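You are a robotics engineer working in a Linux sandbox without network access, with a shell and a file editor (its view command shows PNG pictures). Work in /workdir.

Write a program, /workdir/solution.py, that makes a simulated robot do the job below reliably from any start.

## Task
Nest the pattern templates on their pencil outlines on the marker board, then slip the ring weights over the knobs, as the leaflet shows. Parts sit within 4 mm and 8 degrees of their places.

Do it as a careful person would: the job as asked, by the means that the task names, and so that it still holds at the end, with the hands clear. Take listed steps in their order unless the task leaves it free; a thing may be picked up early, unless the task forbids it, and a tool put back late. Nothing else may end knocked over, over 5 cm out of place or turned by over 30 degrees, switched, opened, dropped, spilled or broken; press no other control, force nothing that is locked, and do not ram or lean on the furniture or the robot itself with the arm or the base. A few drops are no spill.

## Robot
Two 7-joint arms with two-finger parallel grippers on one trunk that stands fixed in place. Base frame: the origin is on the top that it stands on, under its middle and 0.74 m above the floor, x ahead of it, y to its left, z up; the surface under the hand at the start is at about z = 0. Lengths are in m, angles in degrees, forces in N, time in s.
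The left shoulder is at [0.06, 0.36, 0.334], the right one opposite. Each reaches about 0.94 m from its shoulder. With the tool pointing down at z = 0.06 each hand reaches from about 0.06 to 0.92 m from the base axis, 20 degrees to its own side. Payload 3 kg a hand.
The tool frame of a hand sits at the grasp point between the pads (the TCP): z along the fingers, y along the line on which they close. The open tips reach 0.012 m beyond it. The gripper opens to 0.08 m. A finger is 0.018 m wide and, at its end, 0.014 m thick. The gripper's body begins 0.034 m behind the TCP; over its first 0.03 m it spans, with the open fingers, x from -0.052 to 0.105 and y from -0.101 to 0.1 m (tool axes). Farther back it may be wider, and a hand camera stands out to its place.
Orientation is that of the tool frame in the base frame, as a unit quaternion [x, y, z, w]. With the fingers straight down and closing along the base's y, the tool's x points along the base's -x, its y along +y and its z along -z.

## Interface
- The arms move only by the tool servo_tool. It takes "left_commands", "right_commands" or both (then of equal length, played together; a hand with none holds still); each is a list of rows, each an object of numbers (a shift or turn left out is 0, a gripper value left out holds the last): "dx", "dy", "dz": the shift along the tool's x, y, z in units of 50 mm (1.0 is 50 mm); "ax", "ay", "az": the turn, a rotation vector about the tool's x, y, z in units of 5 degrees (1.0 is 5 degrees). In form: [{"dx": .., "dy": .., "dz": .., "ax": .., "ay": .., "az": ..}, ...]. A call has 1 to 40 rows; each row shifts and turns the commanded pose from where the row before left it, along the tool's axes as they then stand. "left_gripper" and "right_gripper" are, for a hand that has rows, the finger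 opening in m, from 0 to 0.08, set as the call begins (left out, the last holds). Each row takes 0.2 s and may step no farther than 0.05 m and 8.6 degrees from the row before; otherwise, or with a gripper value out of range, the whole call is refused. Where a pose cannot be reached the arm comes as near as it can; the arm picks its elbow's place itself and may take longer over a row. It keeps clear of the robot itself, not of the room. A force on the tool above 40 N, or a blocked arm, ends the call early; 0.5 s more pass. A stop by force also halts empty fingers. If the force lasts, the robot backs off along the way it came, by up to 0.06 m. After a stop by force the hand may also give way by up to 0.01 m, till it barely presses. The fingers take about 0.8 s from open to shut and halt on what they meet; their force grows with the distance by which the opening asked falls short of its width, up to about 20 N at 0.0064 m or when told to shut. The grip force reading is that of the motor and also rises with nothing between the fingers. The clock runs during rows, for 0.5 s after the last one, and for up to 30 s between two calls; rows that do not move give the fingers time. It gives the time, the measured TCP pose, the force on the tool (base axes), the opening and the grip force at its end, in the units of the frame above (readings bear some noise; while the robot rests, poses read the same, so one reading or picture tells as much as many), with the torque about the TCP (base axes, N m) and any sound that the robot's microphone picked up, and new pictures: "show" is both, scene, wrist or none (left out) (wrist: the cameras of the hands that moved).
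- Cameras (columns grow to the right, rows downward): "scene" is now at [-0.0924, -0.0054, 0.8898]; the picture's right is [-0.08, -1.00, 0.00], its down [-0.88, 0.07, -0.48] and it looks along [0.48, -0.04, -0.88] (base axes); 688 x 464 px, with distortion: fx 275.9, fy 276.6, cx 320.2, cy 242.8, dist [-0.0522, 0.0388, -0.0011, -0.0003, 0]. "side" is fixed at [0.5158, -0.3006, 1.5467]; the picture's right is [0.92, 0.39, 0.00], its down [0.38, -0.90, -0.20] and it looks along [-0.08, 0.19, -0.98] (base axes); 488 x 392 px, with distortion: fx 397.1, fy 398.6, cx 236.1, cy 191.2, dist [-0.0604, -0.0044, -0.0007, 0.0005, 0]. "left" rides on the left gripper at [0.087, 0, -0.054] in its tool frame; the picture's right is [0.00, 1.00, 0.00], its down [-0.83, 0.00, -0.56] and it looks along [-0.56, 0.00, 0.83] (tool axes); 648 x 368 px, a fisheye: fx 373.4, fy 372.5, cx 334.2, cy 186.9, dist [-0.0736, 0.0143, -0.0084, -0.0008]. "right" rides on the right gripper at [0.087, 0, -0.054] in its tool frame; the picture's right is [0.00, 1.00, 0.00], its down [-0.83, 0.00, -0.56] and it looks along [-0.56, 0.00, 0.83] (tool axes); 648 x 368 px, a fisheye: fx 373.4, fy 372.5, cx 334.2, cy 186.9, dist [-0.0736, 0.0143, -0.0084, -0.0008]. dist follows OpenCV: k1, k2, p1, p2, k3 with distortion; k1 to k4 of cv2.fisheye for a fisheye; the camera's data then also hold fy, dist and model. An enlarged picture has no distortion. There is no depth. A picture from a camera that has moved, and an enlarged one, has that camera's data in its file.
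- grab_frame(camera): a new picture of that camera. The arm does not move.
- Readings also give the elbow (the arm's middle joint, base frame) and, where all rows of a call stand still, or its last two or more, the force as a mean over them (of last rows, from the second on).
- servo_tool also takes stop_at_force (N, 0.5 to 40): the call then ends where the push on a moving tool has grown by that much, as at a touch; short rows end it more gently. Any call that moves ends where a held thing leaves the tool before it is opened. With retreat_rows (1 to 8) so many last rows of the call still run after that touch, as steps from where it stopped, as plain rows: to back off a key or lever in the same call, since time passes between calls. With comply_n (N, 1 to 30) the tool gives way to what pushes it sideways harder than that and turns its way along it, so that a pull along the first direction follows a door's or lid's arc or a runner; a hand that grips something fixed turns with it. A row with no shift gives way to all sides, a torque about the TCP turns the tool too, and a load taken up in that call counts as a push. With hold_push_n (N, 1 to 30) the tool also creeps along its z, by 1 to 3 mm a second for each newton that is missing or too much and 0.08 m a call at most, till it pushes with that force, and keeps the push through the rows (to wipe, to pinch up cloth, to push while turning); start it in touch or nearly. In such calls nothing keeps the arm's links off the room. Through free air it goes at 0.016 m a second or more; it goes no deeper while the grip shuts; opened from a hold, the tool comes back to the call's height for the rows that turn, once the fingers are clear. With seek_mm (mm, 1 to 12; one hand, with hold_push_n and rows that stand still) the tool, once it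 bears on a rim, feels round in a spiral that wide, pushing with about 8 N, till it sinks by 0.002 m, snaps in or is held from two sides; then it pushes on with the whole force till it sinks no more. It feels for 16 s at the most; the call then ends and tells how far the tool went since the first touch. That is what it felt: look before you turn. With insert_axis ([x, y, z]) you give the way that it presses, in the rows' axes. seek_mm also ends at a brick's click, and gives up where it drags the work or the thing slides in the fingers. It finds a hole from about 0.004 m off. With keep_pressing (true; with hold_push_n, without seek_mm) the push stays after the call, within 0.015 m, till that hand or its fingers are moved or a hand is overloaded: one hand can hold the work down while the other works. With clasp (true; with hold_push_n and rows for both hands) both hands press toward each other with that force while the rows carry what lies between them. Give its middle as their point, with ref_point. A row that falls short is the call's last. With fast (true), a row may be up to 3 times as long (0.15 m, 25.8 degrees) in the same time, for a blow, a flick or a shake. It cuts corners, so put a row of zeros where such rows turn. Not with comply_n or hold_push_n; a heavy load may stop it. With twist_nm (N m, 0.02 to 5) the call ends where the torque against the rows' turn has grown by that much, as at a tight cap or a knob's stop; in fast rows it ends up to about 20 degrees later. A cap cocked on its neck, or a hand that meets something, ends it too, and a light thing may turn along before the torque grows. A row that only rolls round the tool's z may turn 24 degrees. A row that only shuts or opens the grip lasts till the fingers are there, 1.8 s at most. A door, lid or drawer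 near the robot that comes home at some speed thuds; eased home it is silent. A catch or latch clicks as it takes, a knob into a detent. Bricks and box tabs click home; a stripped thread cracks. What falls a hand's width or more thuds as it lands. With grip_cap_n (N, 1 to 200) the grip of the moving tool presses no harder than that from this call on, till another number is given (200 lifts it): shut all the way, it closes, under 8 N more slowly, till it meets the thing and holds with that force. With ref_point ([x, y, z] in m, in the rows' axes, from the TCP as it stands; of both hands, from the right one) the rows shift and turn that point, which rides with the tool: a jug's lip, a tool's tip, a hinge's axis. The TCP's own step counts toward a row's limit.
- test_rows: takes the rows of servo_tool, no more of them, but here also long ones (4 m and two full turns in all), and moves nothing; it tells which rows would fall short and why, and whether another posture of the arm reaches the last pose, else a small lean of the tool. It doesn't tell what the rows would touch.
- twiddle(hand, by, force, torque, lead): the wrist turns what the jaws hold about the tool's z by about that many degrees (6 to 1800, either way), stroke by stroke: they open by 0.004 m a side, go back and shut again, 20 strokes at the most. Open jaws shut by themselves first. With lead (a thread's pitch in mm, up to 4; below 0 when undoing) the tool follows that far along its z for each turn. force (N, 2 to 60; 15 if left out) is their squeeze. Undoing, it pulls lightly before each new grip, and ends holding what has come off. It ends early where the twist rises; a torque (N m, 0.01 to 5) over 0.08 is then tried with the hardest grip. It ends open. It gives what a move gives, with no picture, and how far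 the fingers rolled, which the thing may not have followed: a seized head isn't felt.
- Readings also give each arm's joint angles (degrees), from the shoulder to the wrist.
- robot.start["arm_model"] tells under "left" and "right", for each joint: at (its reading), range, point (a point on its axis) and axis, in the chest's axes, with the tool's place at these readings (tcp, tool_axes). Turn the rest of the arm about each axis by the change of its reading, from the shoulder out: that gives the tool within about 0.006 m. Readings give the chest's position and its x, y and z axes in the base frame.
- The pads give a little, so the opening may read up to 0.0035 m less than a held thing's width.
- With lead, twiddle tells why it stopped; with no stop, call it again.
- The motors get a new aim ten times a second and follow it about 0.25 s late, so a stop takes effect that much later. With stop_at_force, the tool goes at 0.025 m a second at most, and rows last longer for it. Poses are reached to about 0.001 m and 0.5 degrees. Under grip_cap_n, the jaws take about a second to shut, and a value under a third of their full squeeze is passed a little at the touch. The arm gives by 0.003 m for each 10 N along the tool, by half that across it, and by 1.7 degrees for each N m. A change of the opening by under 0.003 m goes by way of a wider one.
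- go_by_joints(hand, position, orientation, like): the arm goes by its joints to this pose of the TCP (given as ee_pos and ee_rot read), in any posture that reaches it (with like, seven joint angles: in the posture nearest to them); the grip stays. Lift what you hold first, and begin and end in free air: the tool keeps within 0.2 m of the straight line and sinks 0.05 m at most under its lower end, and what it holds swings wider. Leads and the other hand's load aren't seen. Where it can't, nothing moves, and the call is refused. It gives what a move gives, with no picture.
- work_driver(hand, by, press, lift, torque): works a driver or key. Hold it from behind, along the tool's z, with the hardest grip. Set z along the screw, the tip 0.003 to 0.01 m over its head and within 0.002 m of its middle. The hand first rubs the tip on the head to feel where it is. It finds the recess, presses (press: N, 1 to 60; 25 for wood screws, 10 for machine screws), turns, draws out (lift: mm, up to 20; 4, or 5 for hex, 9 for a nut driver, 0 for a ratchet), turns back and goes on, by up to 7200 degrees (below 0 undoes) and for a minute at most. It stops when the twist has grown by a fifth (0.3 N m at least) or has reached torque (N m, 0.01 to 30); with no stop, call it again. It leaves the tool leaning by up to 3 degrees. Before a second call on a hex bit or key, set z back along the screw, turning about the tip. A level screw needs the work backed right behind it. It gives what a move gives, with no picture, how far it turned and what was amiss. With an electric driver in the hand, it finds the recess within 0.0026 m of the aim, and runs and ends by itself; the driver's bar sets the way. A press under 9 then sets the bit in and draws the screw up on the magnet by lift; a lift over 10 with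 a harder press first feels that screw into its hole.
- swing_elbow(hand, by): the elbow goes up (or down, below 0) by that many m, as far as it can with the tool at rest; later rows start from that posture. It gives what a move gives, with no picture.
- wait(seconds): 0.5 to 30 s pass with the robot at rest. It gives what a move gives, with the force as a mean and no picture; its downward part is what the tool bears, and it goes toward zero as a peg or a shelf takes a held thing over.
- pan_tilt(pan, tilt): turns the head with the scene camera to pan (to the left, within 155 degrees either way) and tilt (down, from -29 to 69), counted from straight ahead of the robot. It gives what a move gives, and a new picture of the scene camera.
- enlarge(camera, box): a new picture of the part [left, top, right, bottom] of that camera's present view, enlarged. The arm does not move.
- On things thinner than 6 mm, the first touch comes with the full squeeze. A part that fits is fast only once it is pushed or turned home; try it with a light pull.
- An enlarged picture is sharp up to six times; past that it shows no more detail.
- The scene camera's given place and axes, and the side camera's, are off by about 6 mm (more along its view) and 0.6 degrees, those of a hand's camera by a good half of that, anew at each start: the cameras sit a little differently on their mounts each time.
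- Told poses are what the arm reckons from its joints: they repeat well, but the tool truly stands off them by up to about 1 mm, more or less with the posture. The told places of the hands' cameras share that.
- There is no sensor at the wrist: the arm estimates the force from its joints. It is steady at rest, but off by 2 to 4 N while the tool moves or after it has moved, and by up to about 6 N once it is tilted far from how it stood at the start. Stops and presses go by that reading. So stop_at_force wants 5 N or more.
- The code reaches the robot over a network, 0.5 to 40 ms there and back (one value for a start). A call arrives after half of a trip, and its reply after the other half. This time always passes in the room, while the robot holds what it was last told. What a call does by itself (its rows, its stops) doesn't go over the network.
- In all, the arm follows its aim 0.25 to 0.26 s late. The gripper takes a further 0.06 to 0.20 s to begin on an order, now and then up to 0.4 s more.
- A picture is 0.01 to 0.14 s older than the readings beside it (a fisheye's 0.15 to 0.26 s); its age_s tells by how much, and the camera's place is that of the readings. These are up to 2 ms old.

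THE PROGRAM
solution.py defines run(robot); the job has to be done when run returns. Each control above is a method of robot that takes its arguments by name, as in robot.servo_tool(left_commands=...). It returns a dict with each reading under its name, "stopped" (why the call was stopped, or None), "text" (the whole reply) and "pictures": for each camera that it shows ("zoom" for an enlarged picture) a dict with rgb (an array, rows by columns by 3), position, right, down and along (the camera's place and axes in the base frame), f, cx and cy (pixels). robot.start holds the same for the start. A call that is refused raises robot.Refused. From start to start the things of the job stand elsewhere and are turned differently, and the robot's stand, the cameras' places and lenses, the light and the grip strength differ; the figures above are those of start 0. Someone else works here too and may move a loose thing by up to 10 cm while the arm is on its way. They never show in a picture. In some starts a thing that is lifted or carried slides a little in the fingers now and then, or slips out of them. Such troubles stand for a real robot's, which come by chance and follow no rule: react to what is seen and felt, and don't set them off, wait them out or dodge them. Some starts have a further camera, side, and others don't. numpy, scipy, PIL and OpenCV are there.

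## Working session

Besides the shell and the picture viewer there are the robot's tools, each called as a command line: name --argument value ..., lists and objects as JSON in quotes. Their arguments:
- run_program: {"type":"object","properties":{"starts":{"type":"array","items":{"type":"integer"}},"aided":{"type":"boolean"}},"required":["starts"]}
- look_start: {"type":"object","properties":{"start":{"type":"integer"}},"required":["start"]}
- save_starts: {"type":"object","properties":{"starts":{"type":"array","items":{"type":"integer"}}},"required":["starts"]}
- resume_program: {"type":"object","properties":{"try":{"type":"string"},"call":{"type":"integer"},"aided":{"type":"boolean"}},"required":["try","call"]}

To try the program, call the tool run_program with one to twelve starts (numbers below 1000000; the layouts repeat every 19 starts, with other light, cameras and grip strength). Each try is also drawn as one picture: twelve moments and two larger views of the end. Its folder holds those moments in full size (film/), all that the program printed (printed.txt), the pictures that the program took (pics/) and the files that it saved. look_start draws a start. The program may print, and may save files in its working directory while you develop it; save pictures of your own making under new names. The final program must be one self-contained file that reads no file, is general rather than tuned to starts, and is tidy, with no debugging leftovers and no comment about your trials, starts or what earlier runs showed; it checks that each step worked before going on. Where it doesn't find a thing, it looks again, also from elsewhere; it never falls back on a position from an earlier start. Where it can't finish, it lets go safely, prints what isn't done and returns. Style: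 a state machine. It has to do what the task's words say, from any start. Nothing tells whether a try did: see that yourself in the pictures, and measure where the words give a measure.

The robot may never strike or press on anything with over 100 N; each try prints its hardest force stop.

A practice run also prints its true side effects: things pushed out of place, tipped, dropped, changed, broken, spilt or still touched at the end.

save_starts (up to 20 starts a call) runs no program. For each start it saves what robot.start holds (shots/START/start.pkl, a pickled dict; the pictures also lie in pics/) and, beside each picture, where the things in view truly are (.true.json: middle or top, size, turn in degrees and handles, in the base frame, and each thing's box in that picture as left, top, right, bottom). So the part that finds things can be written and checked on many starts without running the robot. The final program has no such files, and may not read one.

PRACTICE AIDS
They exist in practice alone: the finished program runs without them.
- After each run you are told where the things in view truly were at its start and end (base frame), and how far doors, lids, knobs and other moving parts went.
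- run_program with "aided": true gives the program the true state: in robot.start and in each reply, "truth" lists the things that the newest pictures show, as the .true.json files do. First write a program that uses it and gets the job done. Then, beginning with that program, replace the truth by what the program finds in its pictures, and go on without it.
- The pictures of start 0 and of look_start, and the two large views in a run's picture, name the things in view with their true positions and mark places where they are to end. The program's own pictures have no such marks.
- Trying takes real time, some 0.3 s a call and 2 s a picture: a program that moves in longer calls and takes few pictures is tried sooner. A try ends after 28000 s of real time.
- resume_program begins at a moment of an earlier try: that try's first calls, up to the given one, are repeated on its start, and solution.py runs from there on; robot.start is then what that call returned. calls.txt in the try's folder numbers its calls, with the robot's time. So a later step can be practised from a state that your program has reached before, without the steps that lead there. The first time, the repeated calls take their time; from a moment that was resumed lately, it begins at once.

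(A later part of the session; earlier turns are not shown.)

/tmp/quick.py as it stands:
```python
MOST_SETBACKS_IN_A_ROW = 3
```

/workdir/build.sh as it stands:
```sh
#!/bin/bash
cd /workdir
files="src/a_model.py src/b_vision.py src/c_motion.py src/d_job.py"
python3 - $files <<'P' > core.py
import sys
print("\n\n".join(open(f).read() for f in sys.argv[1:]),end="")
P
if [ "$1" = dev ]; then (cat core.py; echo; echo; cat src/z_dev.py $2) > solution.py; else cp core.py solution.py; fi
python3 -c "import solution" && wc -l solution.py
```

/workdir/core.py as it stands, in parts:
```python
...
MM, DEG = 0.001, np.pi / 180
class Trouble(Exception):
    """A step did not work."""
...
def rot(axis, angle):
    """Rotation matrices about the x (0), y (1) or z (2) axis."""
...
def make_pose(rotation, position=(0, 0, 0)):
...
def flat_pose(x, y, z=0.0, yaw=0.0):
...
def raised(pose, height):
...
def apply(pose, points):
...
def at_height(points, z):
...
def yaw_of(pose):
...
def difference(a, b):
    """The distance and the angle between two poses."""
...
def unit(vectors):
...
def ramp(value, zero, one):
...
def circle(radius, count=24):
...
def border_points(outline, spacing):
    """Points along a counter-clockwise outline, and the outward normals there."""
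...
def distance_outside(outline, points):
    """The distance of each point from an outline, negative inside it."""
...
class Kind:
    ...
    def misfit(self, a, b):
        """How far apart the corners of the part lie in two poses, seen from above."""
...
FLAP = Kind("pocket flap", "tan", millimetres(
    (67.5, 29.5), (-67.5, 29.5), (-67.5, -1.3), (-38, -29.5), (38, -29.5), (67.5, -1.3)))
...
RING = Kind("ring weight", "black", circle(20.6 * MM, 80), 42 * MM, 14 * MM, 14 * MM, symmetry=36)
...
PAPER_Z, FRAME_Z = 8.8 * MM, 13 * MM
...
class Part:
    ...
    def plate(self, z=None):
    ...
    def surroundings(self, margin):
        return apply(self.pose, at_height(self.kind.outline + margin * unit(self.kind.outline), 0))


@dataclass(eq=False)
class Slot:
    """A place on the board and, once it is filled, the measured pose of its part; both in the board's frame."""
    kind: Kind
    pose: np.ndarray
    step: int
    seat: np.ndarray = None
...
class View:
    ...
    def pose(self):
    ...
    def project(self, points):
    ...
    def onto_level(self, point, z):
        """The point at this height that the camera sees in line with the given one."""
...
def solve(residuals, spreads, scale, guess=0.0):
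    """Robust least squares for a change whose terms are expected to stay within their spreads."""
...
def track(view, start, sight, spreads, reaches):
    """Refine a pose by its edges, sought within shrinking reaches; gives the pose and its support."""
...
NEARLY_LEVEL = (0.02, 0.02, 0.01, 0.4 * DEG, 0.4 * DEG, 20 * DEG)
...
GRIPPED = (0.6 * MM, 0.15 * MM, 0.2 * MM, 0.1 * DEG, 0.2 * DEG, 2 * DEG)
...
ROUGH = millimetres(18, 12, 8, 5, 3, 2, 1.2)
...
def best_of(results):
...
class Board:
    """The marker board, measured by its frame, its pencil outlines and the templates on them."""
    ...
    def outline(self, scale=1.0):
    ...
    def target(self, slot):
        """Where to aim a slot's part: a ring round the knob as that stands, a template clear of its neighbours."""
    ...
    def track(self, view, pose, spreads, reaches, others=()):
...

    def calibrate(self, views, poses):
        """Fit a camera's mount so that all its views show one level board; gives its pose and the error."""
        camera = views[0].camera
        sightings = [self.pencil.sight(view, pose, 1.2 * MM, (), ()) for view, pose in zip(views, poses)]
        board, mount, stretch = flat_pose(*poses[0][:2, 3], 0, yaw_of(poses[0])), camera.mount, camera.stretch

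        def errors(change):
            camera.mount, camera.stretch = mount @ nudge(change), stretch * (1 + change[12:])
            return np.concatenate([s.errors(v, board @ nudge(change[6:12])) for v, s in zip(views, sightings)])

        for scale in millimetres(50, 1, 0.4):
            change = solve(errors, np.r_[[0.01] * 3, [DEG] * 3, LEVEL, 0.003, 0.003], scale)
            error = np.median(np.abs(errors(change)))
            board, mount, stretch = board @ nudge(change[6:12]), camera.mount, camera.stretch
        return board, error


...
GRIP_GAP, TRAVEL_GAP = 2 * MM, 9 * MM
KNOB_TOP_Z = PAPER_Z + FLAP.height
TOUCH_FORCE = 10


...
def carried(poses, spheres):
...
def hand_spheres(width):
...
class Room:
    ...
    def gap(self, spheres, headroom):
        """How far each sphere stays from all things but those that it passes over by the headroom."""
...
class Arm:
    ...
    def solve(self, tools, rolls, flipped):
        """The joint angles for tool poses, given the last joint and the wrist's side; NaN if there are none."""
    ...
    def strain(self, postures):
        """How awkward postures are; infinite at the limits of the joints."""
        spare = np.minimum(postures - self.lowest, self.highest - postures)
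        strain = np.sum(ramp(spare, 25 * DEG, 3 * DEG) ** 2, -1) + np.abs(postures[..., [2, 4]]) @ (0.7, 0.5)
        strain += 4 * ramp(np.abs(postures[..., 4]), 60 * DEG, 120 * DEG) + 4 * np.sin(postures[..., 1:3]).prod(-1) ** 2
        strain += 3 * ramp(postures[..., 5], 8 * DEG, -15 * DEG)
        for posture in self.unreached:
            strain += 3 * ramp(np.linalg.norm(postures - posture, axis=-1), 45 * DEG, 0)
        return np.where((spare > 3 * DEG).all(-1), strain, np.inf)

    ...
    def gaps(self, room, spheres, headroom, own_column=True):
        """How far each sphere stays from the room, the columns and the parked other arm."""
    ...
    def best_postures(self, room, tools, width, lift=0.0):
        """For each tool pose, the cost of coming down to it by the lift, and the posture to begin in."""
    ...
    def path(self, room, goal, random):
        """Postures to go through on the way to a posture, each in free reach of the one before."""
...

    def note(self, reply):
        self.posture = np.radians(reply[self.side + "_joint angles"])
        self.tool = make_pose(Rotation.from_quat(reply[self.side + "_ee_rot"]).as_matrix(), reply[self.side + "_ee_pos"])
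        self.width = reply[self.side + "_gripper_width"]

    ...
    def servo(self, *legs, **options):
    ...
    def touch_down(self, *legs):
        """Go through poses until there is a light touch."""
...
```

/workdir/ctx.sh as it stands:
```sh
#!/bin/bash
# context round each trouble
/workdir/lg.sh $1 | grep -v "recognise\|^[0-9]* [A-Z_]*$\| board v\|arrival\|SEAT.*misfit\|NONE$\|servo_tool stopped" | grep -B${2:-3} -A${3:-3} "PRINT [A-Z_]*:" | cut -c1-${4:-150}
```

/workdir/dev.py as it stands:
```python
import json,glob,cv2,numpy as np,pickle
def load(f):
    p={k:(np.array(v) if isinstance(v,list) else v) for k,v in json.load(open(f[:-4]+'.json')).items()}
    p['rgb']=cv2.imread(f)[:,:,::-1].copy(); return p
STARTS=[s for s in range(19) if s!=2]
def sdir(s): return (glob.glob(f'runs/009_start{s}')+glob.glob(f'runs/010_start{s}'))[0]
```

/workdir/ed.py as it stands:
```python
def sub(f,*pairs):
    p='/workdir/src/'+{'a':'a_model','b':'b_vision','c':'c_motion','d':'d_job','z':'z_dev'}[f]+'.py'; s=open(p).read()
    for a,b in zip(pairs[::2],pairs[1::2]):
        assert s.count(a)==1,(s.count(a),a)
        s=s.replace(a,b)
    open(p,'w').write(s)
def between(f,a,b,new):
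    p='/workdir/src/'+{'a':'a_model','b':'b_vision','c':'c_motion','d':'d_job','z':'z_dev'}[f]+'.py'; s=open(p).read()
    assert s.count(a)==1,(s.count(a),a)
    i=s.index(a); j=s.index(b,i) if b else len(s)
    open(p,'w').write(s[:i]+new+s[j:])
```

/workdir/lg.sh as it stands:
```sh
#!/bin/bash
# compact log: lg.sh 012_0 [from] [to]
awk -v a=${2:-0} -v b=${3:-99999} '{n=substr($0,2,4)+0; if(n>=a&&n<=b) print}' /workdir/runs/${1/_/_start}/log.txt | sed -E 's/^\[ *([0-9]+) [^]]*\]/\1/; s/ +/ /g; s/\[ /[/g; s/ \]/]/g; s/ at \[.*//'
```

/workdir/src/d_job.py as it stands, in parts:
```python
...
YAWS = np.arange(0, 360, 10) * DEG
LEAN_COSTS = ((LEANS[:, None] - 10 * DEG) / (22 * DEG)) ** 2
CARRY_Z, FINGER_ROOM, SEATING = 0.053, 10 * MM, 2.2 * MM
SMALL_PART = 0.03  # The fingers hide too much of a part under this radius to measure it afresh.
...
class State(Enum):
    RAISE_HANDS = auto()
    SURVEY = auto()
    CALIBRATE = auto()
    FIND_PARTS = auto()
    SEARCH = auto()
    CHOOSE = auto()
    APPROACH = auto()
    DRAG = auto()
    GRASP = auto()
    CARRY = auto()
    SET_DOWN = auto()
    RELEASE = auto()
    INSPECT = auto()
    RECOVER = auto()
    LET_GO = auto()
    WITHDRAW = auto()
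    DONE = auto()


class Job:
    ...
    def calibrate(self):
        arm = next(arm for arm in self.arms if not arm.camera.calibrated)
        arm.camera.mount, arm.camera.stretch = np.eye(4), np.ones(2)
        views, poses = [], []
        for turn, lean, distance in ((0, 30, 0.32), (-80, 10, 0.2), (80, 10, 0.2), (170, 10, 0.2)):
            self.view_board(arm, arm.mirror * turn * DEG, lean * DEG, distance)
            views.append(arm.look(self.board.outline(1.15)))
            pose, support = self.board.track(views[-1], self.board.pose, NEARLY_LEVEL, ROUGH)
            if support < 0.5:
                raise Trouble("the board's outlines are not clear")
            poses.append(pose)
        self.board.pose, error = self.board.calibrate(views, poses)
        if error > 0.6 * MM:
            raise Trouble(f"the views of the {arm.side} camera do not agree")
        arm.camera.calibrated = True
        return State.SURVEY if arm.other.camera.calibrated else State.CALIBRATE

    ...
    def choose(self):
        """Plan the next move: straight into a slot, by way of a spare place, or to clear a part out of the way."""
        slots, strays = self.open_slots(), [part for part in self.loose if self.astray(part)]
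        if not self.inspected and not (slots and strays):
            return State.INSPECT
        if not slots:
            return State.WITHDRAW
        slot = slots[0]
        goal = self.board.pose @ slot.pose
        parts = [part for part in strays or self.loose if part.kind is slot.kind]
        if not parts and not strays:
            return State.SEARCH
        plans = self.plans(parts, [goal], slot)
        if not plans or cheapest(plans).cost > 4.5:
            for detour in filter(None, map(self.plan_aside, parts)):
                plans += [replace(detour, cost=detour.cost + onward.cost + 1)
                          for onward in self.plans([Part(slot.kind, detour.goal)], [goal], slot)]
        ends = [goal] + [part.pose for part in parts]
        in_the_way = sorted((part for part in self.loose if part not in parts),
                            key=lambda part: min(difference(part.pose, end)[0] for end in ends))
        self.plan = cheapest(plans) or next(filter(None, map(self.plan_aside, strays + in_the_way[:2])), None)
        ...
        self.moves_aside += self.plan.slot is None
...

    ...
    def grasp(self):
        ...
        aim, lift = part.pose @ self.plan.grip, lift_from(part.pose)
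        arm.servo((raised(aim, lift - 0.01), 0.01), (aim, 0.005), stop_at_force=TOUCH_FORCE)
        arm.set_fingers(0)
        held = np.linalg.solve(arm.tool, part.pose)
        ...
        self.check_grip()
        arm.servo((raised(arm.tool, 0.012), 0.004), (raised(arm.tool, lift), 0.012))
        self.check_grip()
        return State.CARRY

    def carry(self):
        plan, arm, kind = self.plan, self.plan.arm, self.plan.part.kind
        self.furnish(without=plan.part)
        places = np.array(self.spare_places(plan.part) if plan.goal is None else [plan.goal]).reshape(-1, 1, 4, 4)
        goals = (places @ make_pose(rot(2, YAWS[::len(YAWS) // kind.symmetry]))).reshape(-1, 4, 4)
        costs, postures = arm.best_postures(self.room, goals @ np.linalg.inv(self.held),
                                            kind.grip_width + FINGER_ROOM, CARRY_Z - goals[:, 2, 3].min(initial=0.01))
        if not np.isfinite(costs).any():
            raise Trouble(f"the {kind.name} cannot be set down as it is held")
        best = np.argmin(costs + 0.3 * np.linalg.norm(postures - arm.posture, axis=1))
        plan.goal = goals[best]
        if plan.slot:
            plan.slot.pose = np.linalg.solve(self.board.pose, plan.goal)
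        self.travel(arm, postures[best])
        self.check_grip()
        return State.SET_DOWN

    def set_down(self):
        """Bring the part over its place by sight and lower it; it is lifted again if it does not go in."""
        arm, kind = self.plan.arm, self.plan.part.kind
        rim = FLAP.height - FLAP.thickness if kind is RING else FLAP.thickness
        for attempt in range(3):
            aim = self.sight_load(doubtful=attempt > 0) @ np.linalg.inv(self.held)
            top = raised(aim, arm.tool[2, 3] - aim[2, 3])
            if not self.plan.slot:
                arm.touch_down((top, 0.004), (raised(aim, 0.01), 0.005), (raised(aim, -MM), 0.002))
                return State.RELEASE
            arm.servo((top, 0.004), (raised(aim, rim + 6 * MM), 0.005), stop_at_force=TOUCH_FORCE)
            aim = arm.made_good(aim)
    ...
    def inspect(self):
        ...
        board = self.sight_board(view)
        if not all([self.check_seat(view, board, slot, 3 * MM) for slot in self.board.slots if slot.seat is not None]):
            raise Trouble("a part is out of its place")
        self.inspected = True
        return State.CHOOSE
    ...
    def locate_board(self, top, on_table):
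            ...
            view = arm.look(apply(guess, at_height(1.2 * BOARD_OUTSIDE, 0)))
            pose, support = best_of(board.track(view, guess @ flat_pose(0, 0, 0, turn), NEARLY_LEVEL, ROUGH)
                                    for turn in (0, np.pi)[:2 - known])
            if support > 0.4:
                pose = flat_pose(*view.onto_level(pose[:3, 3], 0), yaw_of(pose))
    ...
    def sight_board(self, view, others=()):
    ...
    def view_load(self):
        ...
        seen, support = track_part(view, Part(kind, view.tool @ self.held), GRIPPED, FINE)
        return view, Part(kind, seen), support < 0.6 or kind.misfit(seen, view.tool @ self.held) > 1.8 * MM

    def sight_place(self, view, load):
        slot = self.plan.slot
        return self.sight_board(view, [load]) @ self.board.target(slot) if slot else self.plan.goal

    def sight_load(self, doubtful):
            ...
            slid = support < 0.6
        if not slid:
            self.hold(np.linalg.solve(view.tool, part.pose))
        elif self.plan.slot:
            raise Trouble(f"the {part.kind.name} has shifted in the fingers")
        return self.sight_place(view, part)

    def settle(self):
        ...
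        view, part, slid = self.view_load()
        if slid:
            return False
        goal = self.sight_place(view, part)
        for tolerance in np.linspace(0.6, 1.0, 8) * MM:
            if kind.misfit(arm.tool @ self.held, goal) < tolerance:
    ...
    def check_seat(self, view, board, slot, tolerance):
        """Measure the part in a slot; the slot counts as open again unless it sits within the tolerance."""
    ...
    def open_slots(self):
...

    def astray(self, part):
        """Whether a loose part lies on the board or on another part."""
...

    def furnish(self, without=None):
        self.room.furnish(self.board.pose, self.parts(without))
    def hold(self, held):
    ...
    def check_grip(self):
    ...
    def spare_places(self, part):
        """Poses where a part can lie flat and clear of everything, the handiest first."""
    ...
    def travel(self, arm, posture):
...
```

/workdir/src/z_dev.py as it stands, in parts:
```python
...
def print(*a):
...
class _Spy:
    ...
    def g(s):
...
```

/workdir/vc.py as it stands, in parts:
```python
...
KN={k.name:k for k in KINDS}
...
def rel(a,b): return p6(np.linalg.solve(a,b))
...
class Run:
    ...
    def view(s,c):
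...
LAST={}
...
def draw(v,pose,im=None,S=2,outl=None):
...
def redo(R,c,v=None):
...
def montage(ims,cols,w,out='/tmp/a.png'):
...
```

```bash
cd /workdir && ./lg.sh 020_14 | awk '/PLAN zip/{f=1} f' | grep "PLAN\|LOAD\|load\|SETTLE\|SEAT \(zip\|cuff\)\|PRINT\|stopped" | cut -c1-150 | head -60; grep "SEAT" runs/020_start14/log.txt | tail -9 | cut -c25-200
```

```text
368 PLAN zip guard right cost 1.35 lean 0 from [613.93 -402.36 0.] to [407.36 -182.48] slot [-4. 27. 0. 126. 0. 28. -85.]
380 load v380 sup 1.00 d [0.07 -0. -0.12] [-0.03 0.02 -0.05]
380 LOAD vs goal [-0.55 -0.14 44.13] [0.19 -0.08 -0.17] misfit 0.64 w 13.0 F 0.1
384 load v384 sup 1.00 d [-0.06 -0.25 -0.03] [-0.01 -0.02 0.32]
384 LOAD vs goal [-0.28 -0.05 0.33] [0.15 -0.08 0.51] misfit 0.55 w 13.0 F 0.2
384 SETTLE True 2 [-0.25 0.17 0.36] [0.08 0.06 0.11] h 0.2
388 SEAT zip guard [1.0] face 0.99 [-0.05 0.05 0.] [0. -0. 0.65] misfit 0.63
388 PLAN cuff right cost 1.10 lean 22 from [368.77 -372.7 6.] to [403.53 -45.9] slot [5. 5. -5. 158. -11. 38. -10.]
396 go_by_joints stopped (right hand): the held thing left the tool; the commanded pose is now the measured one []
396 PRINT CARRY: the right arm did not finish its move (stopped (right hand): the held thing left the tool; the commanded pose is now the measured one
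418 PLAN cuff left cost 0.47 lean 12 from [414.17 -280.74 13.19] to [403.53 -45.9] slot [62. 60. -1. 60. -0. 71. 9.]
429 load v429 sup 0.91 d [0.18 0.12 -0.06] [0. -0.04 -0.74]
429 LOAD vs goal [-0.08 -1.42 44.14] [0.49 0.09 -0.65] misfit 2.22 w 13.0 F 0.3
433 load v433 sup 0.99 d [-0.02 -0.15 -0.08] [0.02 -0.1 -0.05]
433 LOAD vs goal [0.91 0.02 2.06] [-0.05 -0.77 0.01] misfit 0.91 w 13.0 F 4.9
436 SETTLE True 5 [-0.05 -0.03 2.04] [-0.11 0.08 0.13] h 1.8
440 SEAT cuff [0.64] face -1.00 False
440 PRINT RELEASE: the cuff does not sit in its place
460 PLAN cuff left cost 0.22 lean 12 from [404.49 -45.96 12.4] to [402.81 -47.49] slot [53. 27. -3. 122. -0. 42. -9.]
470 load v470 sup 0.95 d [0.03 -0.07 -0.02] [-0. -0.01 -0.15]
470 LOAD vs goal [0.8 -2.1 44.29] [0.57 -0.17 -0.04] misfit 2.04 w 13.3 F -1.1
474 load v474 sup 0.83 d [0.06 -0.04 -0.04] [0.02 -0.06 -0.22]
474 LOAD vs goal [0.34 0.26 1.83] [0.09 -0.54 -0.08] misfit 0.55 w 13.3 F 3.6
474 SETTLE True 2 [0.25 0.26 1.87] [-0.05 -0.39 0.09] h 1.4
478 SEAT cuff [0.6] face -1.00 False
478 PRINT RELEASE: the cuff does not sit in its place
502 PLAN cuff left cost 0.36 lean 12 from [405.05 -46.2 13.3] to [402.81 -47.46] slot [45. 27. 5. 122. 0. 42. 10.]
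512 load v512 sup 0.76 d [-0.04 0.1 0.06] [-0.04 0.07 -0.25]
512 LOAD vs goal [1.05 -2.31 44.99] [0.27 -0.14 0.] misfit 2.30 w 13.0 F -0.4
516 load v516 sup 0.89 d [0.51 0.55 -0.11] [0.01 -0.06 1.11]
516 SETTLE False 2 [0.56 0.26 2.2] [-0.2 -0.52 0.06] h 1.8
519 load v519 sup 0.87 d [0.53 0.64 0.04] [0.05 -0.08 0.96]
519 LOAD vs goal [0.71 0.58 45.34] [0.42 -1.25 0.59] misfit 1.92 w 13.0 F 0.9
523 load v523 sup 0.82 d [0.07 0.02 -0.07] [-0. -0.02 0.68]
523 LOAD vs goal [1.71 0.28 1.73] [-0. -0.77 0.82] misfit 2.55 w 13.0 F 3.6
525 SETTLE True 4 [0.04 0.26 1.69] [-0.08 0.12 -0.1] h 1.3
529 SEAT cuff [0.63] face -1.00 False
529 PRINT RELEASE: the cuff does not sit in its place
531 PRINT Not done: cuff (step 5), sleeve tab (step 6), placket (step 6), ring weight (step 7), ring weight (step 7), ring weight (step 7), ring weigh
     SEAT vent gusset [0.94] face 1.00 [-0.6  -0.31  0.  ] [ 0.   -0.    1.14] misfit 1.13
     SEAT vent gusset [0.95] face 1.00 [-0.17  0.27  0.  ] [ 0.   -0.   -0.13] misfit 0.35
     SEAT diamond gusset [1.0] face 1.00 [-0.35 -0.15  0.  ] [-0.   0.  -0.1] misfit 0.43
     SEAT pocket flap [1.0] face 1.00 [0.31 0.29 0.  ] [ 0.    0.   -0.04] misfit 0.48
     SEAT pocket flap [1.0] face 1.00 [ 0.23 -0.1   0.  ] [0.   0.   0.25] misfit 0.46
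     SEAT zip guard [1.0] face 0.99 [-0.05  0.05  0.  ] [ 0.   -0.    0.65] misfit 0.63
     SEAT cuff [0.64] face -1.00 False
     SEAT cuff [0.6] face -1.00 False
     SEAT cuff [0.63] face -1.00 False
```

```bash
cd /workdir && ./lg.sh 020_14 420 530 | grep " board " | cut -c1-120; python3 vc.py 020_6 282 289 020_14 433 440 && echo ok
```

```text
429 board v429 sup 0.89 d [0.33 1.2 -0.2] [-0.32 -0.12 -0.26]
433 board v433 sup 0.89 d [0.29 -0.18 0.02] [-0.24 -0.09 -0.07]
440 board v440 sup 0.87 d [-0.18 0.19 -0.02] [-0.28 -0.19 -0.01]
450 board v450 sup 0.78 d [0.53 -1.89 -0.98] [-0.13 -0.2 0.3]
450 board [364.05 -94.53 0.] [0. 0. -88.47] leaflet [534. -90. 0.] [0. 0. 0.] table [746. 524.] 2
470 board v470 sup 0.92 d [-1.04 1.99 -0.15] [-0.33 -0.11 -0.23]
474 board v474 sup 0.97 d [0.19 -0.01 -0.21] [-0.28 -0.05 -0.13]
478 board v478 sup 0.86 d [0.27 -0.11 0.07] [-0.26 -0.07 0.04]
488 board v488 sup 0.77 d [0.14 -1.77 -1.01] [-0.11 -0.2 0.32]
488 board [364.05 -94.51 0.] [0. 0. -88.47] leaflet [534. -90. 0.] [0. 0. 0.] table [746. 528.] 2
512 board v512 sup 0.86 d [-1.49 1.97 -0.16] [-0.31 -0.09 -0.25]
519 board v519 sup 0.82 d [0.44 -0.05 -0.19] [-0.29 -0.11 0.03]
523 board v523 sup 0.83 d [-0.04 0.02 -0.18] [-0.13 -0.09 -0.07]
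529 board v529 sup 0.77 d [0.2 0.16 -0.22] [-0.33 -0.07 0.05]
529 board v529 sup 0.78 d [0.02 -0.02 0.01] [-0.14 0.02 -0.02]
282 seek 0.71 41 56 [  75.91 -233.85    0.32    4.4     4.3    32.78]
289 seek 0.96 37 38 [384.9    4.71  54.08  14.77 -24.32 -95.71]
289 board 0.55 284 398 [345.32 106.68   0.07   0.    -0.07 -92.89]
433 part 0.99 72 72 [404.9  -47.47  10.64  -0.29  -0.87 -88.75]
433 board 0.89 244 259 [365.82 -93.43   0.02  -0.24  -0.09 -88.76]
440 board 0.87 441 478 [366.01 -93.27  -0.02  -0.28  -0.19 -88.77]
440 part 0.64 59 81 [404.9  -46.46   8.43  -0.28  -0.19 -89.3 ]
ok
```

View /tmp/a.png

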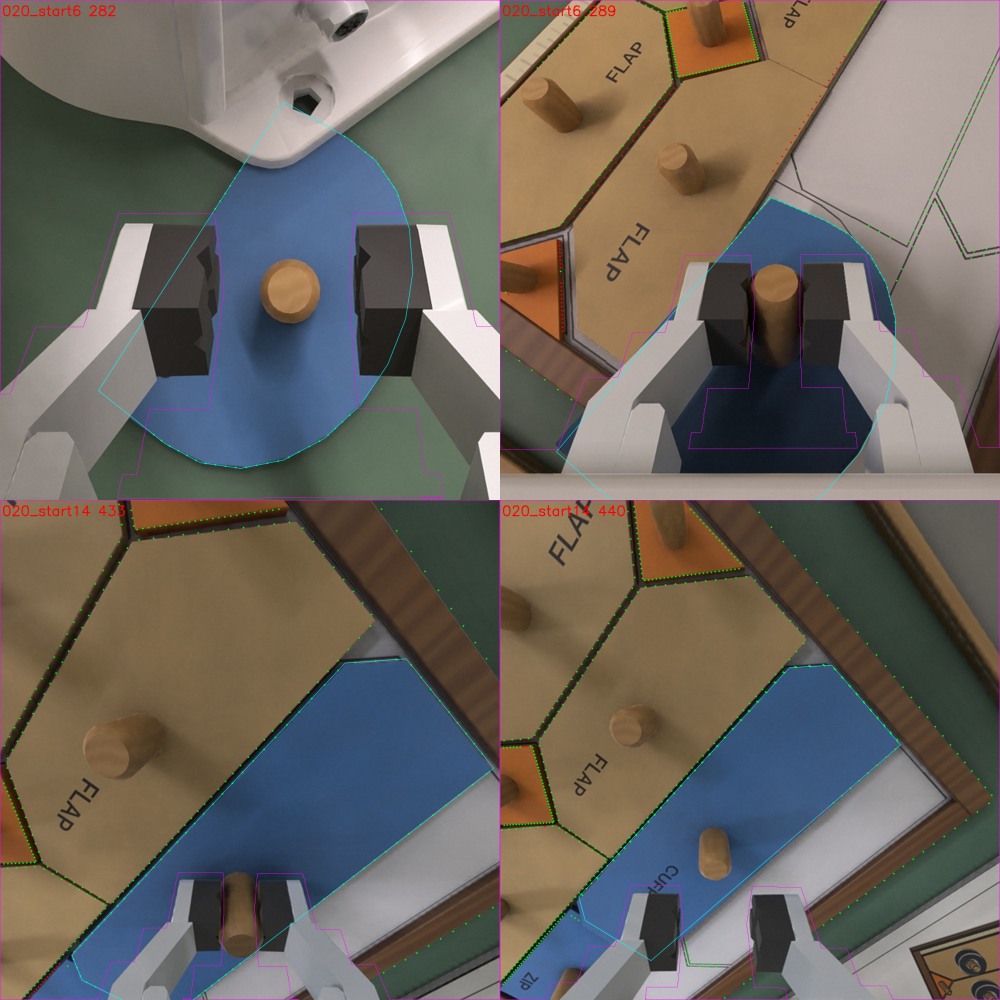

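```bash
cd /workdir && ./ctx.sh 020_14 5 0 230 | grep -B5 "out of reach)" ; grep "PLAN vent" runs/020_start14/log.txt | cut -c1-200; grep -h "REFUSED\|out of reach" runs/020_start*/log.txt | cut -c1-200 | grep -v PRINT; for s in 5 14 1 3 6 9 10 11 13 15 16; do echo "$s: $(grep -c SPARE runs/020_start$s/log.txt) spare, $(grep -c DRAG runs/020_start$s/log.txt) drag; maxcost $(grep PLAN runs/020_start$s/log.txt | sed -E 's/.*cost ([0-9.]+).*/\1/' | sort -n | tail -3 | tr '\n' ' ') loose $(grep -m1 LOOSE runs/020_start$s/log.txt | sed -E 's/.*LOOSE ([0-9]+).*/\1/'); low load: $(grep ' load v' runs/020_start$s/log.txt | sed -E 's/.*load (v[0-9]+) sup ([0-9.]+).*/\2\1/' | sort | head -4 | tr '\n' ' ') low seat: $(grep SEAT runs/020_start$s/log.txt | sed -E 's/.*SEAT (....)[a-z ]*\[([0-9.]+).*/\2\1/' | sort | head -3 | tr '\n' ' ')"; done
```

```text
166 PLAN vent gusset right cost 7.36 lean 53 from [140.97 -451.11 0.] to [310.86 32.78] slot [-9. 4. -23. 170. -12. 58. -4.]
168 go left [379.7 288. 439.27] [4. -28. 5. 128. 5. 100. 8.] dq 0.3
170 go right [140.97 -451.11 75.21] [-9. 4. -23. 170. -12. 58. -4.] dq 6.0
172 measure v172 vent gusset [0.94, 0.05] face 1.00 c 0.94 d [2.38 1.32 0.] [-0. 0. -0.39]
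173 servo_tool None ["right hand out of reach, approached as far as the arm can: row 2 (row 2: the arm would meet the robot's body; short by 0.005 m and 0.0 degrees)"]
173 PRINT GRASP: the right arm did not finish its move (out of reach)
[166   224s r 365 c  71]   PLAN vent gusset right cost 7.36 lean 53 from [ 140.97 -451.11    0.  ] to [310.86  32.78] slot [ -9.   4. -23. 170. -12.  58.  -4.]
[197   275s r 445 c  95]   PLAN vent gusset right cost 7.39 lean 57 from [ 139.58 -448.76    0.  ] to [310.33  32.84] slot [-21.   8. -20. 166.  -1.  63.  -3.]
[217   312s r 492 c 104]   PLAN vent gusset right cost 7.76 lean 57 from [ 171.45 -301.16    0.  ] to [ 317.35 -220.66] slot [ 45.   8.  -4. 166. -11.  63.  -2.]
[241   355s r 532 c 106]   PLAN vent gusset right cost 2.00 lean 12 from [ 445.23 -483.39    6.  ] to [ 317.22 -221.1 ] slot [-17.  11.   0. 150. -22.  27. -36.]
[173   243s r 380 c  71]     servo_tool None ["right hand out of reach, approached as far as the arm can: row 2 (row 2: the arm would meet the robot's body; short by 0.005 m and 0.0 degrees)"]
[244   344s r 464 c  62] REFUSED go_by_joints it found no way there; nothing moved [  76.04 -232.52   75.21] [ 50.   5.  18. 169.  12.  59.   3.]
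[245   345s r 465 c  62] REFUSED go_by_joints it found no way there; nothing moved [  76.04 -232.52   75.21] [ 50.   5.  18. 169.  12.  59.   3.]
[246   346s r 466 c  62] REFUSED go_by_joints it found no way there; nothing moved [  76.04 -232.52   75.21] [ 50.   5.  18. 169.  12.  59.   3.]
[247   347s r 467 c  62] REFUSED go_by_joints it found no way there; nothing moved [  76.04 -232.52   75.21] [ 50.   5.  18. 169.  12.  59.   3.]
5: 1 spare, 0 drag; maxcost 3.19 3.92 5.86  loose 16; low load: 0.47v96 0.56v163 0.56v168 0.92v145  low seat: 0.89pock 0.92vent 0.92vent 
14: 1 spare, 0 drag; maxcost 7.36 7.39 7.76  loose 16; low load: 0.16v308 0.38v228 0.50v233 0.74v213  low seat: 0.63cuff 0.64cuff 0.6cuff 
1: 0 spare, 0 drag; maxcost 2.97 3.04 4.24  loose 16; low load: 0.77v282 0.85v160 0.91v156 0.92v262  low seat: 0.64ring 0.75ring 0.85ring 
3: 0 spare, 0 drag; maxcost 4.14 5.27 5.74  loose 16; low load: 0.72v309 0.75v331 0.83v143 0.88v186  low seat: 0.72ring 0.76ring 0.78ring 
6: 1 spare, 0 drag; maxcost 3.81 9.16 9.87  loose 16; low load: 0.00v289 0.80v231 0.89v145 0.91v100  low seat: 0.91vent 0.93pock 0.93vent 
9: 0 spare, 0 drag; maxcost 4.57 4.83 5.64  loose 16; low load: 0.71v424 0.77v383 0.82v178 0.82v215  low seat: 0.71ring 0.72ring 0.72ring 
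10: 0 spare, 0 drag; maxcost 3.33 3.74 4.84  loose 16; low load: 0.30v258 0.64v420 0.71v282 0.73v278  low seat: 0.66ring 0.75ring 0.79ring 
11: 1 spare, 0 drag; maxcost 4.94 5.74 6.93  loose 16; low load: 0.70v470 0.76v367 0.82v489 0.85v395  low seat: 0.78ring 0.88ring 0.89ring 
13: 0 spare, 0 drag; maxcost 5.73 6.04 6.35  loose 16; low load: 0.65v168 0.71v172 0.81v376 0.83v148  low seat: 0.66ring 0.72ring 0.74ring 
15: 1 spare, 0 drag; maxcost 3.26 4.23 4.98  loose 16; low load: 0.71v415 0.73v180 0.74v176 0.86v123  low seat: 0.71ring 0.86ring 0.86ring 
16: 0 spare, 0 drag; maxcost 2.86 3.04 4.96  loose 16; low load: 0.73v298 0.82v561 0.86v319 0.89v323  low seat: 0.69ring 0.72ring 0.79ring 
```

```bash
cd /workdir && cat > vl.py <<'E'
# zoomed overlays of the first GRIPPED fit: vl.py run n n run n
from vc import *
ims=[]
for a in sys.argv[1:]:
    if '_' in a: R=Run(a); continue
    c=[c for c in R.cases if c['n']==int(a) and c['what']=='part'][0]
    v,p,s=redo(R,c); k=KN[c['args'][0][0]]; im=draw(v,p,S=4,outl=Part(k,p).plate())
    u=v.project(Part(k,p).surroundings(.008))*4; m=(u.min(0)+u.max(0))/2; h=np.ptp(u,axis=0).max()/2
    im=cv2.warpAffine(im,np.array([[200/h,0,200-m[0]*200/h],[0,200/h,200-m[1]*200/h]]),(400,400),flags=cv2.INTER_AREA) if h<250 else cv2.resize(cv2.getRectSubPix(im,(int(2*h),int(2*h)),tuple(m)),(400,400),interpolation=cv2.INTER_AREA)
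    cv2.putText(im,f'{R.d[5:]} {a} {s:.2f} n{LAST["s"].sought}',(5,20),0,.6,(0,0,255),2); ims.append(im); print(a,rel(c['args'][0][1],p))
montage(ims,min(len(ims),3),400)
E
python3 vl.py 020_5 163 020_14 228 020_13 168 020_10 258 420 019_4 379 && echo ok
```

```text
163 [ 0.07 -0.02 -0.   -0.   -0.   -0.1 ]
228 [ 0.02  0.01 -0.    0.   -0.    0.1 ]
168 [ 0.08 -0.27  0.   -0.01 -0.01  0.13]
258 [ 0.24  0.15 -0.01  0.01 -0.02  1.32]
420 [ 0.04  0.22 -0.15 -0.03  0.01 -0.  ]
379 [-0.43  0.36 -0.07  0.    0.01  0.  ]
ok
```

View /tmp/a.png

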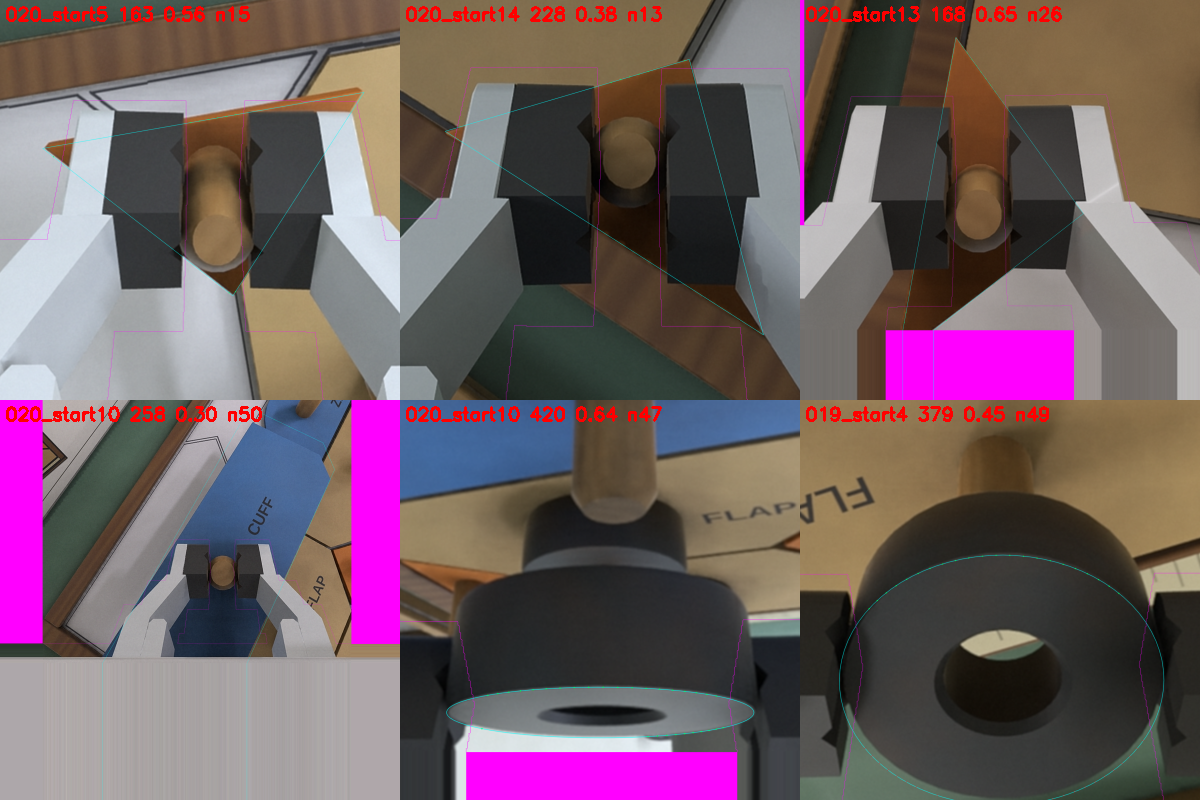

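```bash
cd /workdir && for f in runs/01[3-9]_*/log.txt runs/020*/log.txt; do awk -v f=$(basename $(dirname $f)) '/PLAN/{k=$0; sub(/.*PLAN /,"",k); l=k; sub(/.*lean /,"",l); sub(/ .*/,"",l); k=substr(k,1,4)} / load v/{s=$0; sub(/.*load /,"",s); split(s,a," "); if(a[3]<0.66) print f,k,l,s}' $f; done | sed -E 's/ +/ /g' | cut -c1-110
```

```text
013_start3 vent 32 v220 sup 0.00 d [-0. 0. 0.] [0. 0. 0.] 
013_start3 vent 32 v225 sup 0.00 d [-0. -0. -0.] [-0. 0. -0.] 
013_start3 vent 32 v230 sup 0.00 d [-0. -0. 0.] [-0. 0. -0.] 
013_start3 vent 32 v235 sup 0.00 d [-0. 0. 0.] [0. 0. 0.] 
015_start1 ring 12 v489 sup 0.57 d [ 0.34 -0.01 -0.05] [-0. -0.01 0. ]
015_start1 ring 0 v548 sup 0.46 d [ 0.02 0.01 -0.03] [ 0.01 -0.02 -0. ]
015_start3 ring 12 v397 sup 0.61 d [-0.04 0. -0.02] [-0.01 -0.02 0. ]
015_start8 pock 22 v119 sup 0.62 d [ 0.06 0.19 -0.05] [0.02 0. 3.97]
017_start0 vent 54 v233 sup 0.60 d [0.1 0.12 0. ] [ 0. -0. 0.08]
017_start0 ring 32 v496 sup 0.58 d [0.23 0.11 0.01] [-0. -0. 0.]
017_start5 vent 40 v157 sup 0.00 d [-0. -0. -0.] [ 0. 0. -0.]
017_start5 vent 40 v162 sup 0.00 d [-0. 0. 0.] [0. 0. 0.]
017_start8 slee 12 v289 sup 0.10 d [-0.03 0.09 -0.01] [-0. -0. -0.85]
019_start12 slee 53 v287 sup 0.13 d [0.21 0.15 0.01] [ 0.01 -0. -2.95]
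019_start12 ring 22 v384 sup 0.64 d [-0.19 0.08 -0.05] [0.01 0.03 0. ]
019_start14 vent 57 v189 sup 0.44 d [-0.1 -0.06 0. ] [-0. 0. 0.1]
019_start17 vent 57 v184 sup 0.00 d [-0. 0. 0.] [-0. 0. -0.]
019_start4 vent 12 v137 sup 0.45 d [ 0.19 0.42 -0.03] [ 0.01 -0. 1.14]
019_start4 ring 12 v379 sup 0.45 d [-0.43 0.36 -0.07] [0. 0.01 0. ]
019_start4 ring 12 v385 sup 0.62 d [-0.38 0.35 -0.05] [-0.01 -0. 0. ]
019_start5 zip 53 v260 sup 0.29 d [ 0.17 -0.13 0. ] [-0.01 -0.01 0.03]
020_start10 cuff 47 v258 sup 0.30 d [ 0.24 0.15 -0.01] [ 0.01 -0.02 1.32]
020_start10 ring -24 v420 sup 0.64 d [ 0.04 0.22 -0.15] [-0.03 0.01 -0. ]
020_start13 vent 53 v168 sup 0.65 d [ 0.08 -0.27 0. ] [-0.01 -0.01 0.13]
020_start14 vent 57 v228 sup 0.38 d [ 0.02 0.01 -0. ] [ 0. -0. 0.1]
020_start14 vent 57 v233 sup 0.50 d [0.06 0.03 0. ] [ 0. -0. -0.02]
020_start14 pock 40 v308 sup 0.16 d [-0.11 -0.21 -0. ] [-0.01 0.01 2.68]
020_start5 pock 32 v96 sup 0.47 d [-0.03 -0.06 -0.02] [ 0.01 -0.01 -3.59]
020_start5 vent 40 v163 sup 0.56 d [ 0.07 -0.02 -0. ] [-0. -0. -0.1]
020_start5 vent 40 v168 sup 0.56 d [ 0.12 -0.03 -0. ] [-0. -0. -0.09]
020_start6 zip 57 v289 sup 0.00 d [-0. 0. 0.] [-0. 0. -0.]
```

```bash
cd /workdir && python3 - <<'E'
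from ed import *
sub('c','''        strain += 3 * ramp(postures[..., 5], 8 * DEG, -15 * DEG)
''','''        strain += 3 * ramp(postures[..., 5], 8 * DEG, -15 * DEG) + 2 * ramp(postures[..., 3], 166 * DEG, 170 * DEG)
''')
sub('b','''    def calibrate(self, views, poses):''','''    def seek(self, view, guesses):
        """The board's pose and its support, tracked from rough guesses and, if need be, from round about them."""
        best = (None, -1.0)
        for shift, guess in product([(0, 0), *circle(0.01, 6)], guesses):
            best = best_of([best, self.track(view, flat_pose(*shift) @ guess, NEARLY_LEVEL, ROUGH)])
            if best[1] > 0.7:
                break
        return best

    def calibrate(self, views, poses):''')
sub('d','self.board.track(views[-1], self.board.pose, NEARLY_LEVEL, ROUGH)','self.board.seek(views[-1], [self.board.pose])',
'''            pose, support = best_of(board.track(view, guess @ flat_pose(0, 0, 0, turn), NEARLY_LEVEL, ROUGH)
                                    for turn in (0, np.pi)[:2 - known])
''','''            pose, support = board.seek(view, [guess] if known else [guess, guess @ flat_pose(0, 0, 0, np.pi)])
''',
'''        slots, strays = self.open_slots(), [part for part in self.loose if self.astray(part)]
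        if not self.inspected and not (slots and strays):
            return State.INSPECT
''','''        slots, on_board = self.open_slots(), [part for part in self.loose if part.overlaps(self.board.outline(0.95))]
        if not self.inspected and not (slots and on_board):
            return State.INSPECT
''','''        parts = [part for part in strays or self.loose if part.kind is slot.kind]
''','''        strays = [part for part in self.loose if any(map(part.lies_on, self.loose))] or on_board
        parts = [part for part in strays or self.loose if part.kind is slot.kind and self.inspected]
''','''        arm.servo((raised(aim, lift - 0.01), 0.01), (aim, 0.005), stop_at_force=TOUCH_FORCE)
''','''        over_knob = part.pose @ raised(self.plan.grip, 0.03)
        arm.servo((over_knob, 0.01), (aim, 0.005), stop_at_force=TOUCH_FORCE)
''','''        arm.servo((raised(arm.tool, 0.012), 0.004), (raised(arm.tool, lift), 0.012))
''','''        clear = arm.way_out(self.room, lift)
        arm.servo((clear, 0.004), (raised(clear, 0.01), 0.004), (raised(clear, lift - 2 * MM), 0.012))
''','''        return view, Part(kind, seen), support < 0.6 or kind.misfit(seen, view.tool @ self.held) > 1.8 * MM
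''','''        in_sight = support > (0.6 if kind.radius > SMALL_PART else 0.35)
        return view, Part(kind, seen), not in_sight or kind.misfit(seen, view.tool @ self.held) > 1.8 * MM
''','''        slot = self.plan.slot
        return self.sight_board(view, [load]) @ self.board.target(slot) if slot else self.plan.goal
''','''        return self.sight_board(view, [load]) @ self.board.target(self.plan.slot)
''','''        if not slid:
            self.hold(np.linalg.solve(view.tool, part.pose))
        elif self.plan.slot:
            raise Trouble(f"the {part.kind.name} has shifted in the fingers")
''','''        if slid:
            raise Trouble(f"the {part.kind.name} has shifted in the fingers")
        self.hold(np.linalg.solve(view.tool, part.pose))
''','''            if not self.plan.slot:
                arm.touch_down((top, 0.004), (raised(aim, 0.01), 0.005), (raised(aim, -MM), 0.002))
                return State.RELEASE
''','''            if difference(top, arm.tool)[1] > 8 * DEG:
                return State.CARRY
''','''    SET_DOWN = auto()
''','''    SET_ASIDE = auto()
    SET_DOWN = auto()
''','''        if not all([self.check_seat(view, board, slot, 3 * MM) for slot in self.board.slots if slot.seat is not None]):
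            raise Trouble("a part is out of its place")
''','''        room_needed = any(slot.kind is not RING for slot in self.open_slots())
        tolerance = (3 if not room_needed else 2.2 if self.setbacks < 3 else 1.5) * MM
        out = [slot for slot in self.board.slots if slot.seat is not None and not self.check_seat(view, board, slot, tolerance)]
        for slot, below in product(self.board.slots, out):
            if slot.kind is RING and difference(slot.pose, below.pose)[0] < 0.01:
                slot.seat = None
        if out:
            raise Trouble(f"the {out[0].kind.name} is out of its place")
''')
between('d','    def astray(self','    def furnish(self','')
between('d','    def carry(self','    def set_down(self','''    def carry(self):
        plan, arm, kind = self.plan, self.plan.arm, self.plan.part.kind
        self.furnish(without=plan.part)
        if arm.droop(arm.tool) > 4 * MM:
            arm.servo((raised(arm.tool, arm.droop(arm.tool)), 0.008))
        places = np.array(self.spare_places(plan.part) if plan.goal is None else [plan.goal]).reshape(-1, 1, 4, 4)
        goals = (places @ make_pose(rot(2, YAWS[::len(YAWS) // kind.symmetry]))).reshape(-1, 4, 4)
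        for grip in [np.linalg.inv(self.held)] + ([] if plan.slot else [plan.grip]):
            costs, postures = arm.best_postures(self.room, goals @ grip, kind.grip_width + FINGER_ROOM, arm.droop(goals @ grip))
            if np.isfinite(costs).any():
                break
        else:
            raise Trouble(f"the {kind.name} cannot be set down as it is held")
        best = np.argmin(costs + 0.3 * np.linalg.norm(postures - arm.posture, axis=1))
        plan.goal = goals[best]
        if plan.slot:
            plan.slot.pose = np.linalg.solve(self.board.pose, plan.goal)
        self.travel(arm, postures[best])
        self.check_grip()
        return State.SET_DOWN if plan.slot else State.SET_ASIDE

    def set_aside(self):
        arm = self.plan.arm
        down = raised(arm.tool, (self.plan.goal - arm.tool @ self.held)[2, 3])
        arm.touch_down((raised(down, 0.01), 0.005), (raised(down, -MM), 0.002))
        return State.RELEASE

''')
sub('d','CARRY_Z, FINGER_ROOM, SEATING = 0.053, 10 * MM, 2.2 * MM','FINGER_ROOM, SEATING = 10 * MM, 2.2 * MM')
sub('c','''KNOB_TOP_Z = PAPER_Z + FLAP.height
''','''KNOB_TOP_Z = PAPER_Z + FLAP.height
CARRY_Z = KNOB_TOP_Z + 14 * MM
''','''    def note(self, reply):''','''    def droop(self, tools):
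        """How far the load hangs under the height that it is carried at, at the most, in these tool poses."""
        spheres = carried(tools, self.load)
        return np.max(CARRY_Z - spheres[..., 2] + spheres[..., 3], initial=0.0)

    def way_out(self, room, lift):
        """The nearest pose, just off the table, from which the load rises clear of anything that overhangs it."""
        steps = np.vstack([circle(distance, 12) for distance in (0, 0.01, 0.02, 0.03, 0.04)])
        tools = np.array([flat_pose(*step, 2 * MM) @ self.tool for step in steps])
        rises = self.gaps(room, carried(raised(tools, lift), self.load), 0).min(1) > 0
        slides = np.minimum(room.gap(carried(tools, self.load), 0).min(1),
                            self.gaps(room, carried(tools, hand_spheres(self.width)), 0).min(1)) > 0
        return tools[0 if rises[0] else np.argmax(rises & slides)]

    def note(self, reply):''')
sub('a','''        return apply(self.pose, at_height(self.kind.outline + margin * unit(self.kind.outline), 0))
''','''        return apply(self.pose, at_height(self.kind.outline + margin * unit(self.kind.outline), 0))

    def overlaps(self, outline):
        own, other = self.plate()[:, :2], outline[:, :2]
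        return min(distance_outside(a, border_points(b, 5 * MM)[0]).min() for a, b in ((own, other), (other, own))) < -3 * MM

    def lies_on(self, other):
        return self.pose[2, 3] > other.pose[2, 3] + MM and self.overlaps(other.plate())
''')
E
./build.sh dev /tmp/quick.py; cat > /tmp/t18.py <<'E'
import sys,time; sys.path.insert(0,'/workdir')
from vc import *
rng=np.random.default_rng(0)
for d in ('020_18','020_1','020_11','020_16'):
    R=Run(d); 
    for c in [c for c in R.cases if c['what']=='board'][1:4:2]:
        v=R.view(c); g=c['args'][0]; B=Board(); t=time.time()
        p,s=B.seek(v,[g,g@flat_pose(0,0,0,np.pi)]); print(d,c['n'],round(s,2),rel(g,p),round(time.time()-t,1),end=' | ')
        p=flat_pose(*v.onto_level(p[:3,3],0),yaw_of(p))
        print([round(float(B.seek(v,[p@flat_pose(*rng.uniform(-.016,.016,2),0,rng.normal(0,1.5*DEG))])[1]),1) for _ in range(10)])
E
python3 /tmp/t18.py
```

```text
1889 solution.py
020_18 10 1.0 [ -2.33 -11.81   2.41  -0.1   -0.05 179.84] 0.6 | [1.0, 1.0, 1.0, 1.0, 1.0, 1.0, 1.0, 1.0, 1.0, 1.0]
020_18 18 1.0 [ -2.49 -11.44   2.27  -0.1   -0.05 179.83] 0.7 | [1.0, 1.0, 1.0, 1.0, 1.0, 1.0, 1.0, 1.0, 1.0, 1.0]
020_1 10 0.99 [-7.61 -3.84  2.35  0.05  0.05  0.12] 0.1 | [1.0, 1.0, 1.0, 1.0, 1.0, 1.0, 1.0, 1.0, 1.0, 1.0]
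020_1 16 1.0 [ 3.48  4.86 -2.62  0.02  0.18 -0.09] 0.1 | [1.0, 1.0, 1.0, 1.0, 1.0, 1.0, 1.0, 1.0, 1.0, 1.0]
020_11 10 0.94 [-1.64  1.11 -6.35  0.13 -0.23  0.92] 0.1 | [0.9, 0.9, 0.9, 0.9, 0.9, 0.9, 0.9, 0.9, 0.9, 0.9]
020_11 16 0.95 [ 1.54 -2.56 -7.01 -0.07 -0.24 -0.09] 0.1 | [0.9, 0.9, 0.9, 0.9, 0.9, 0.9, 0.9, 0.9, 0.9, 0.9]
020_16 10 0.92 [  2.9   -5.01  -1.8    0.01   0.21 179.99] 0.1 | [0.9, 0.9, 0.9, 0.9, 0.9, 0.9, 0.9, 0.9, 0.9, 0.9]
020_16 16 0.92 [ 1.01 -9.51 -5.04 -0.3  -0.24 -0.23] 0.1 | [0.9, 0.9, 0.9, 0.9, 0.9, 0.9, 0.9, 0.9, 0.9, 0.9]
```

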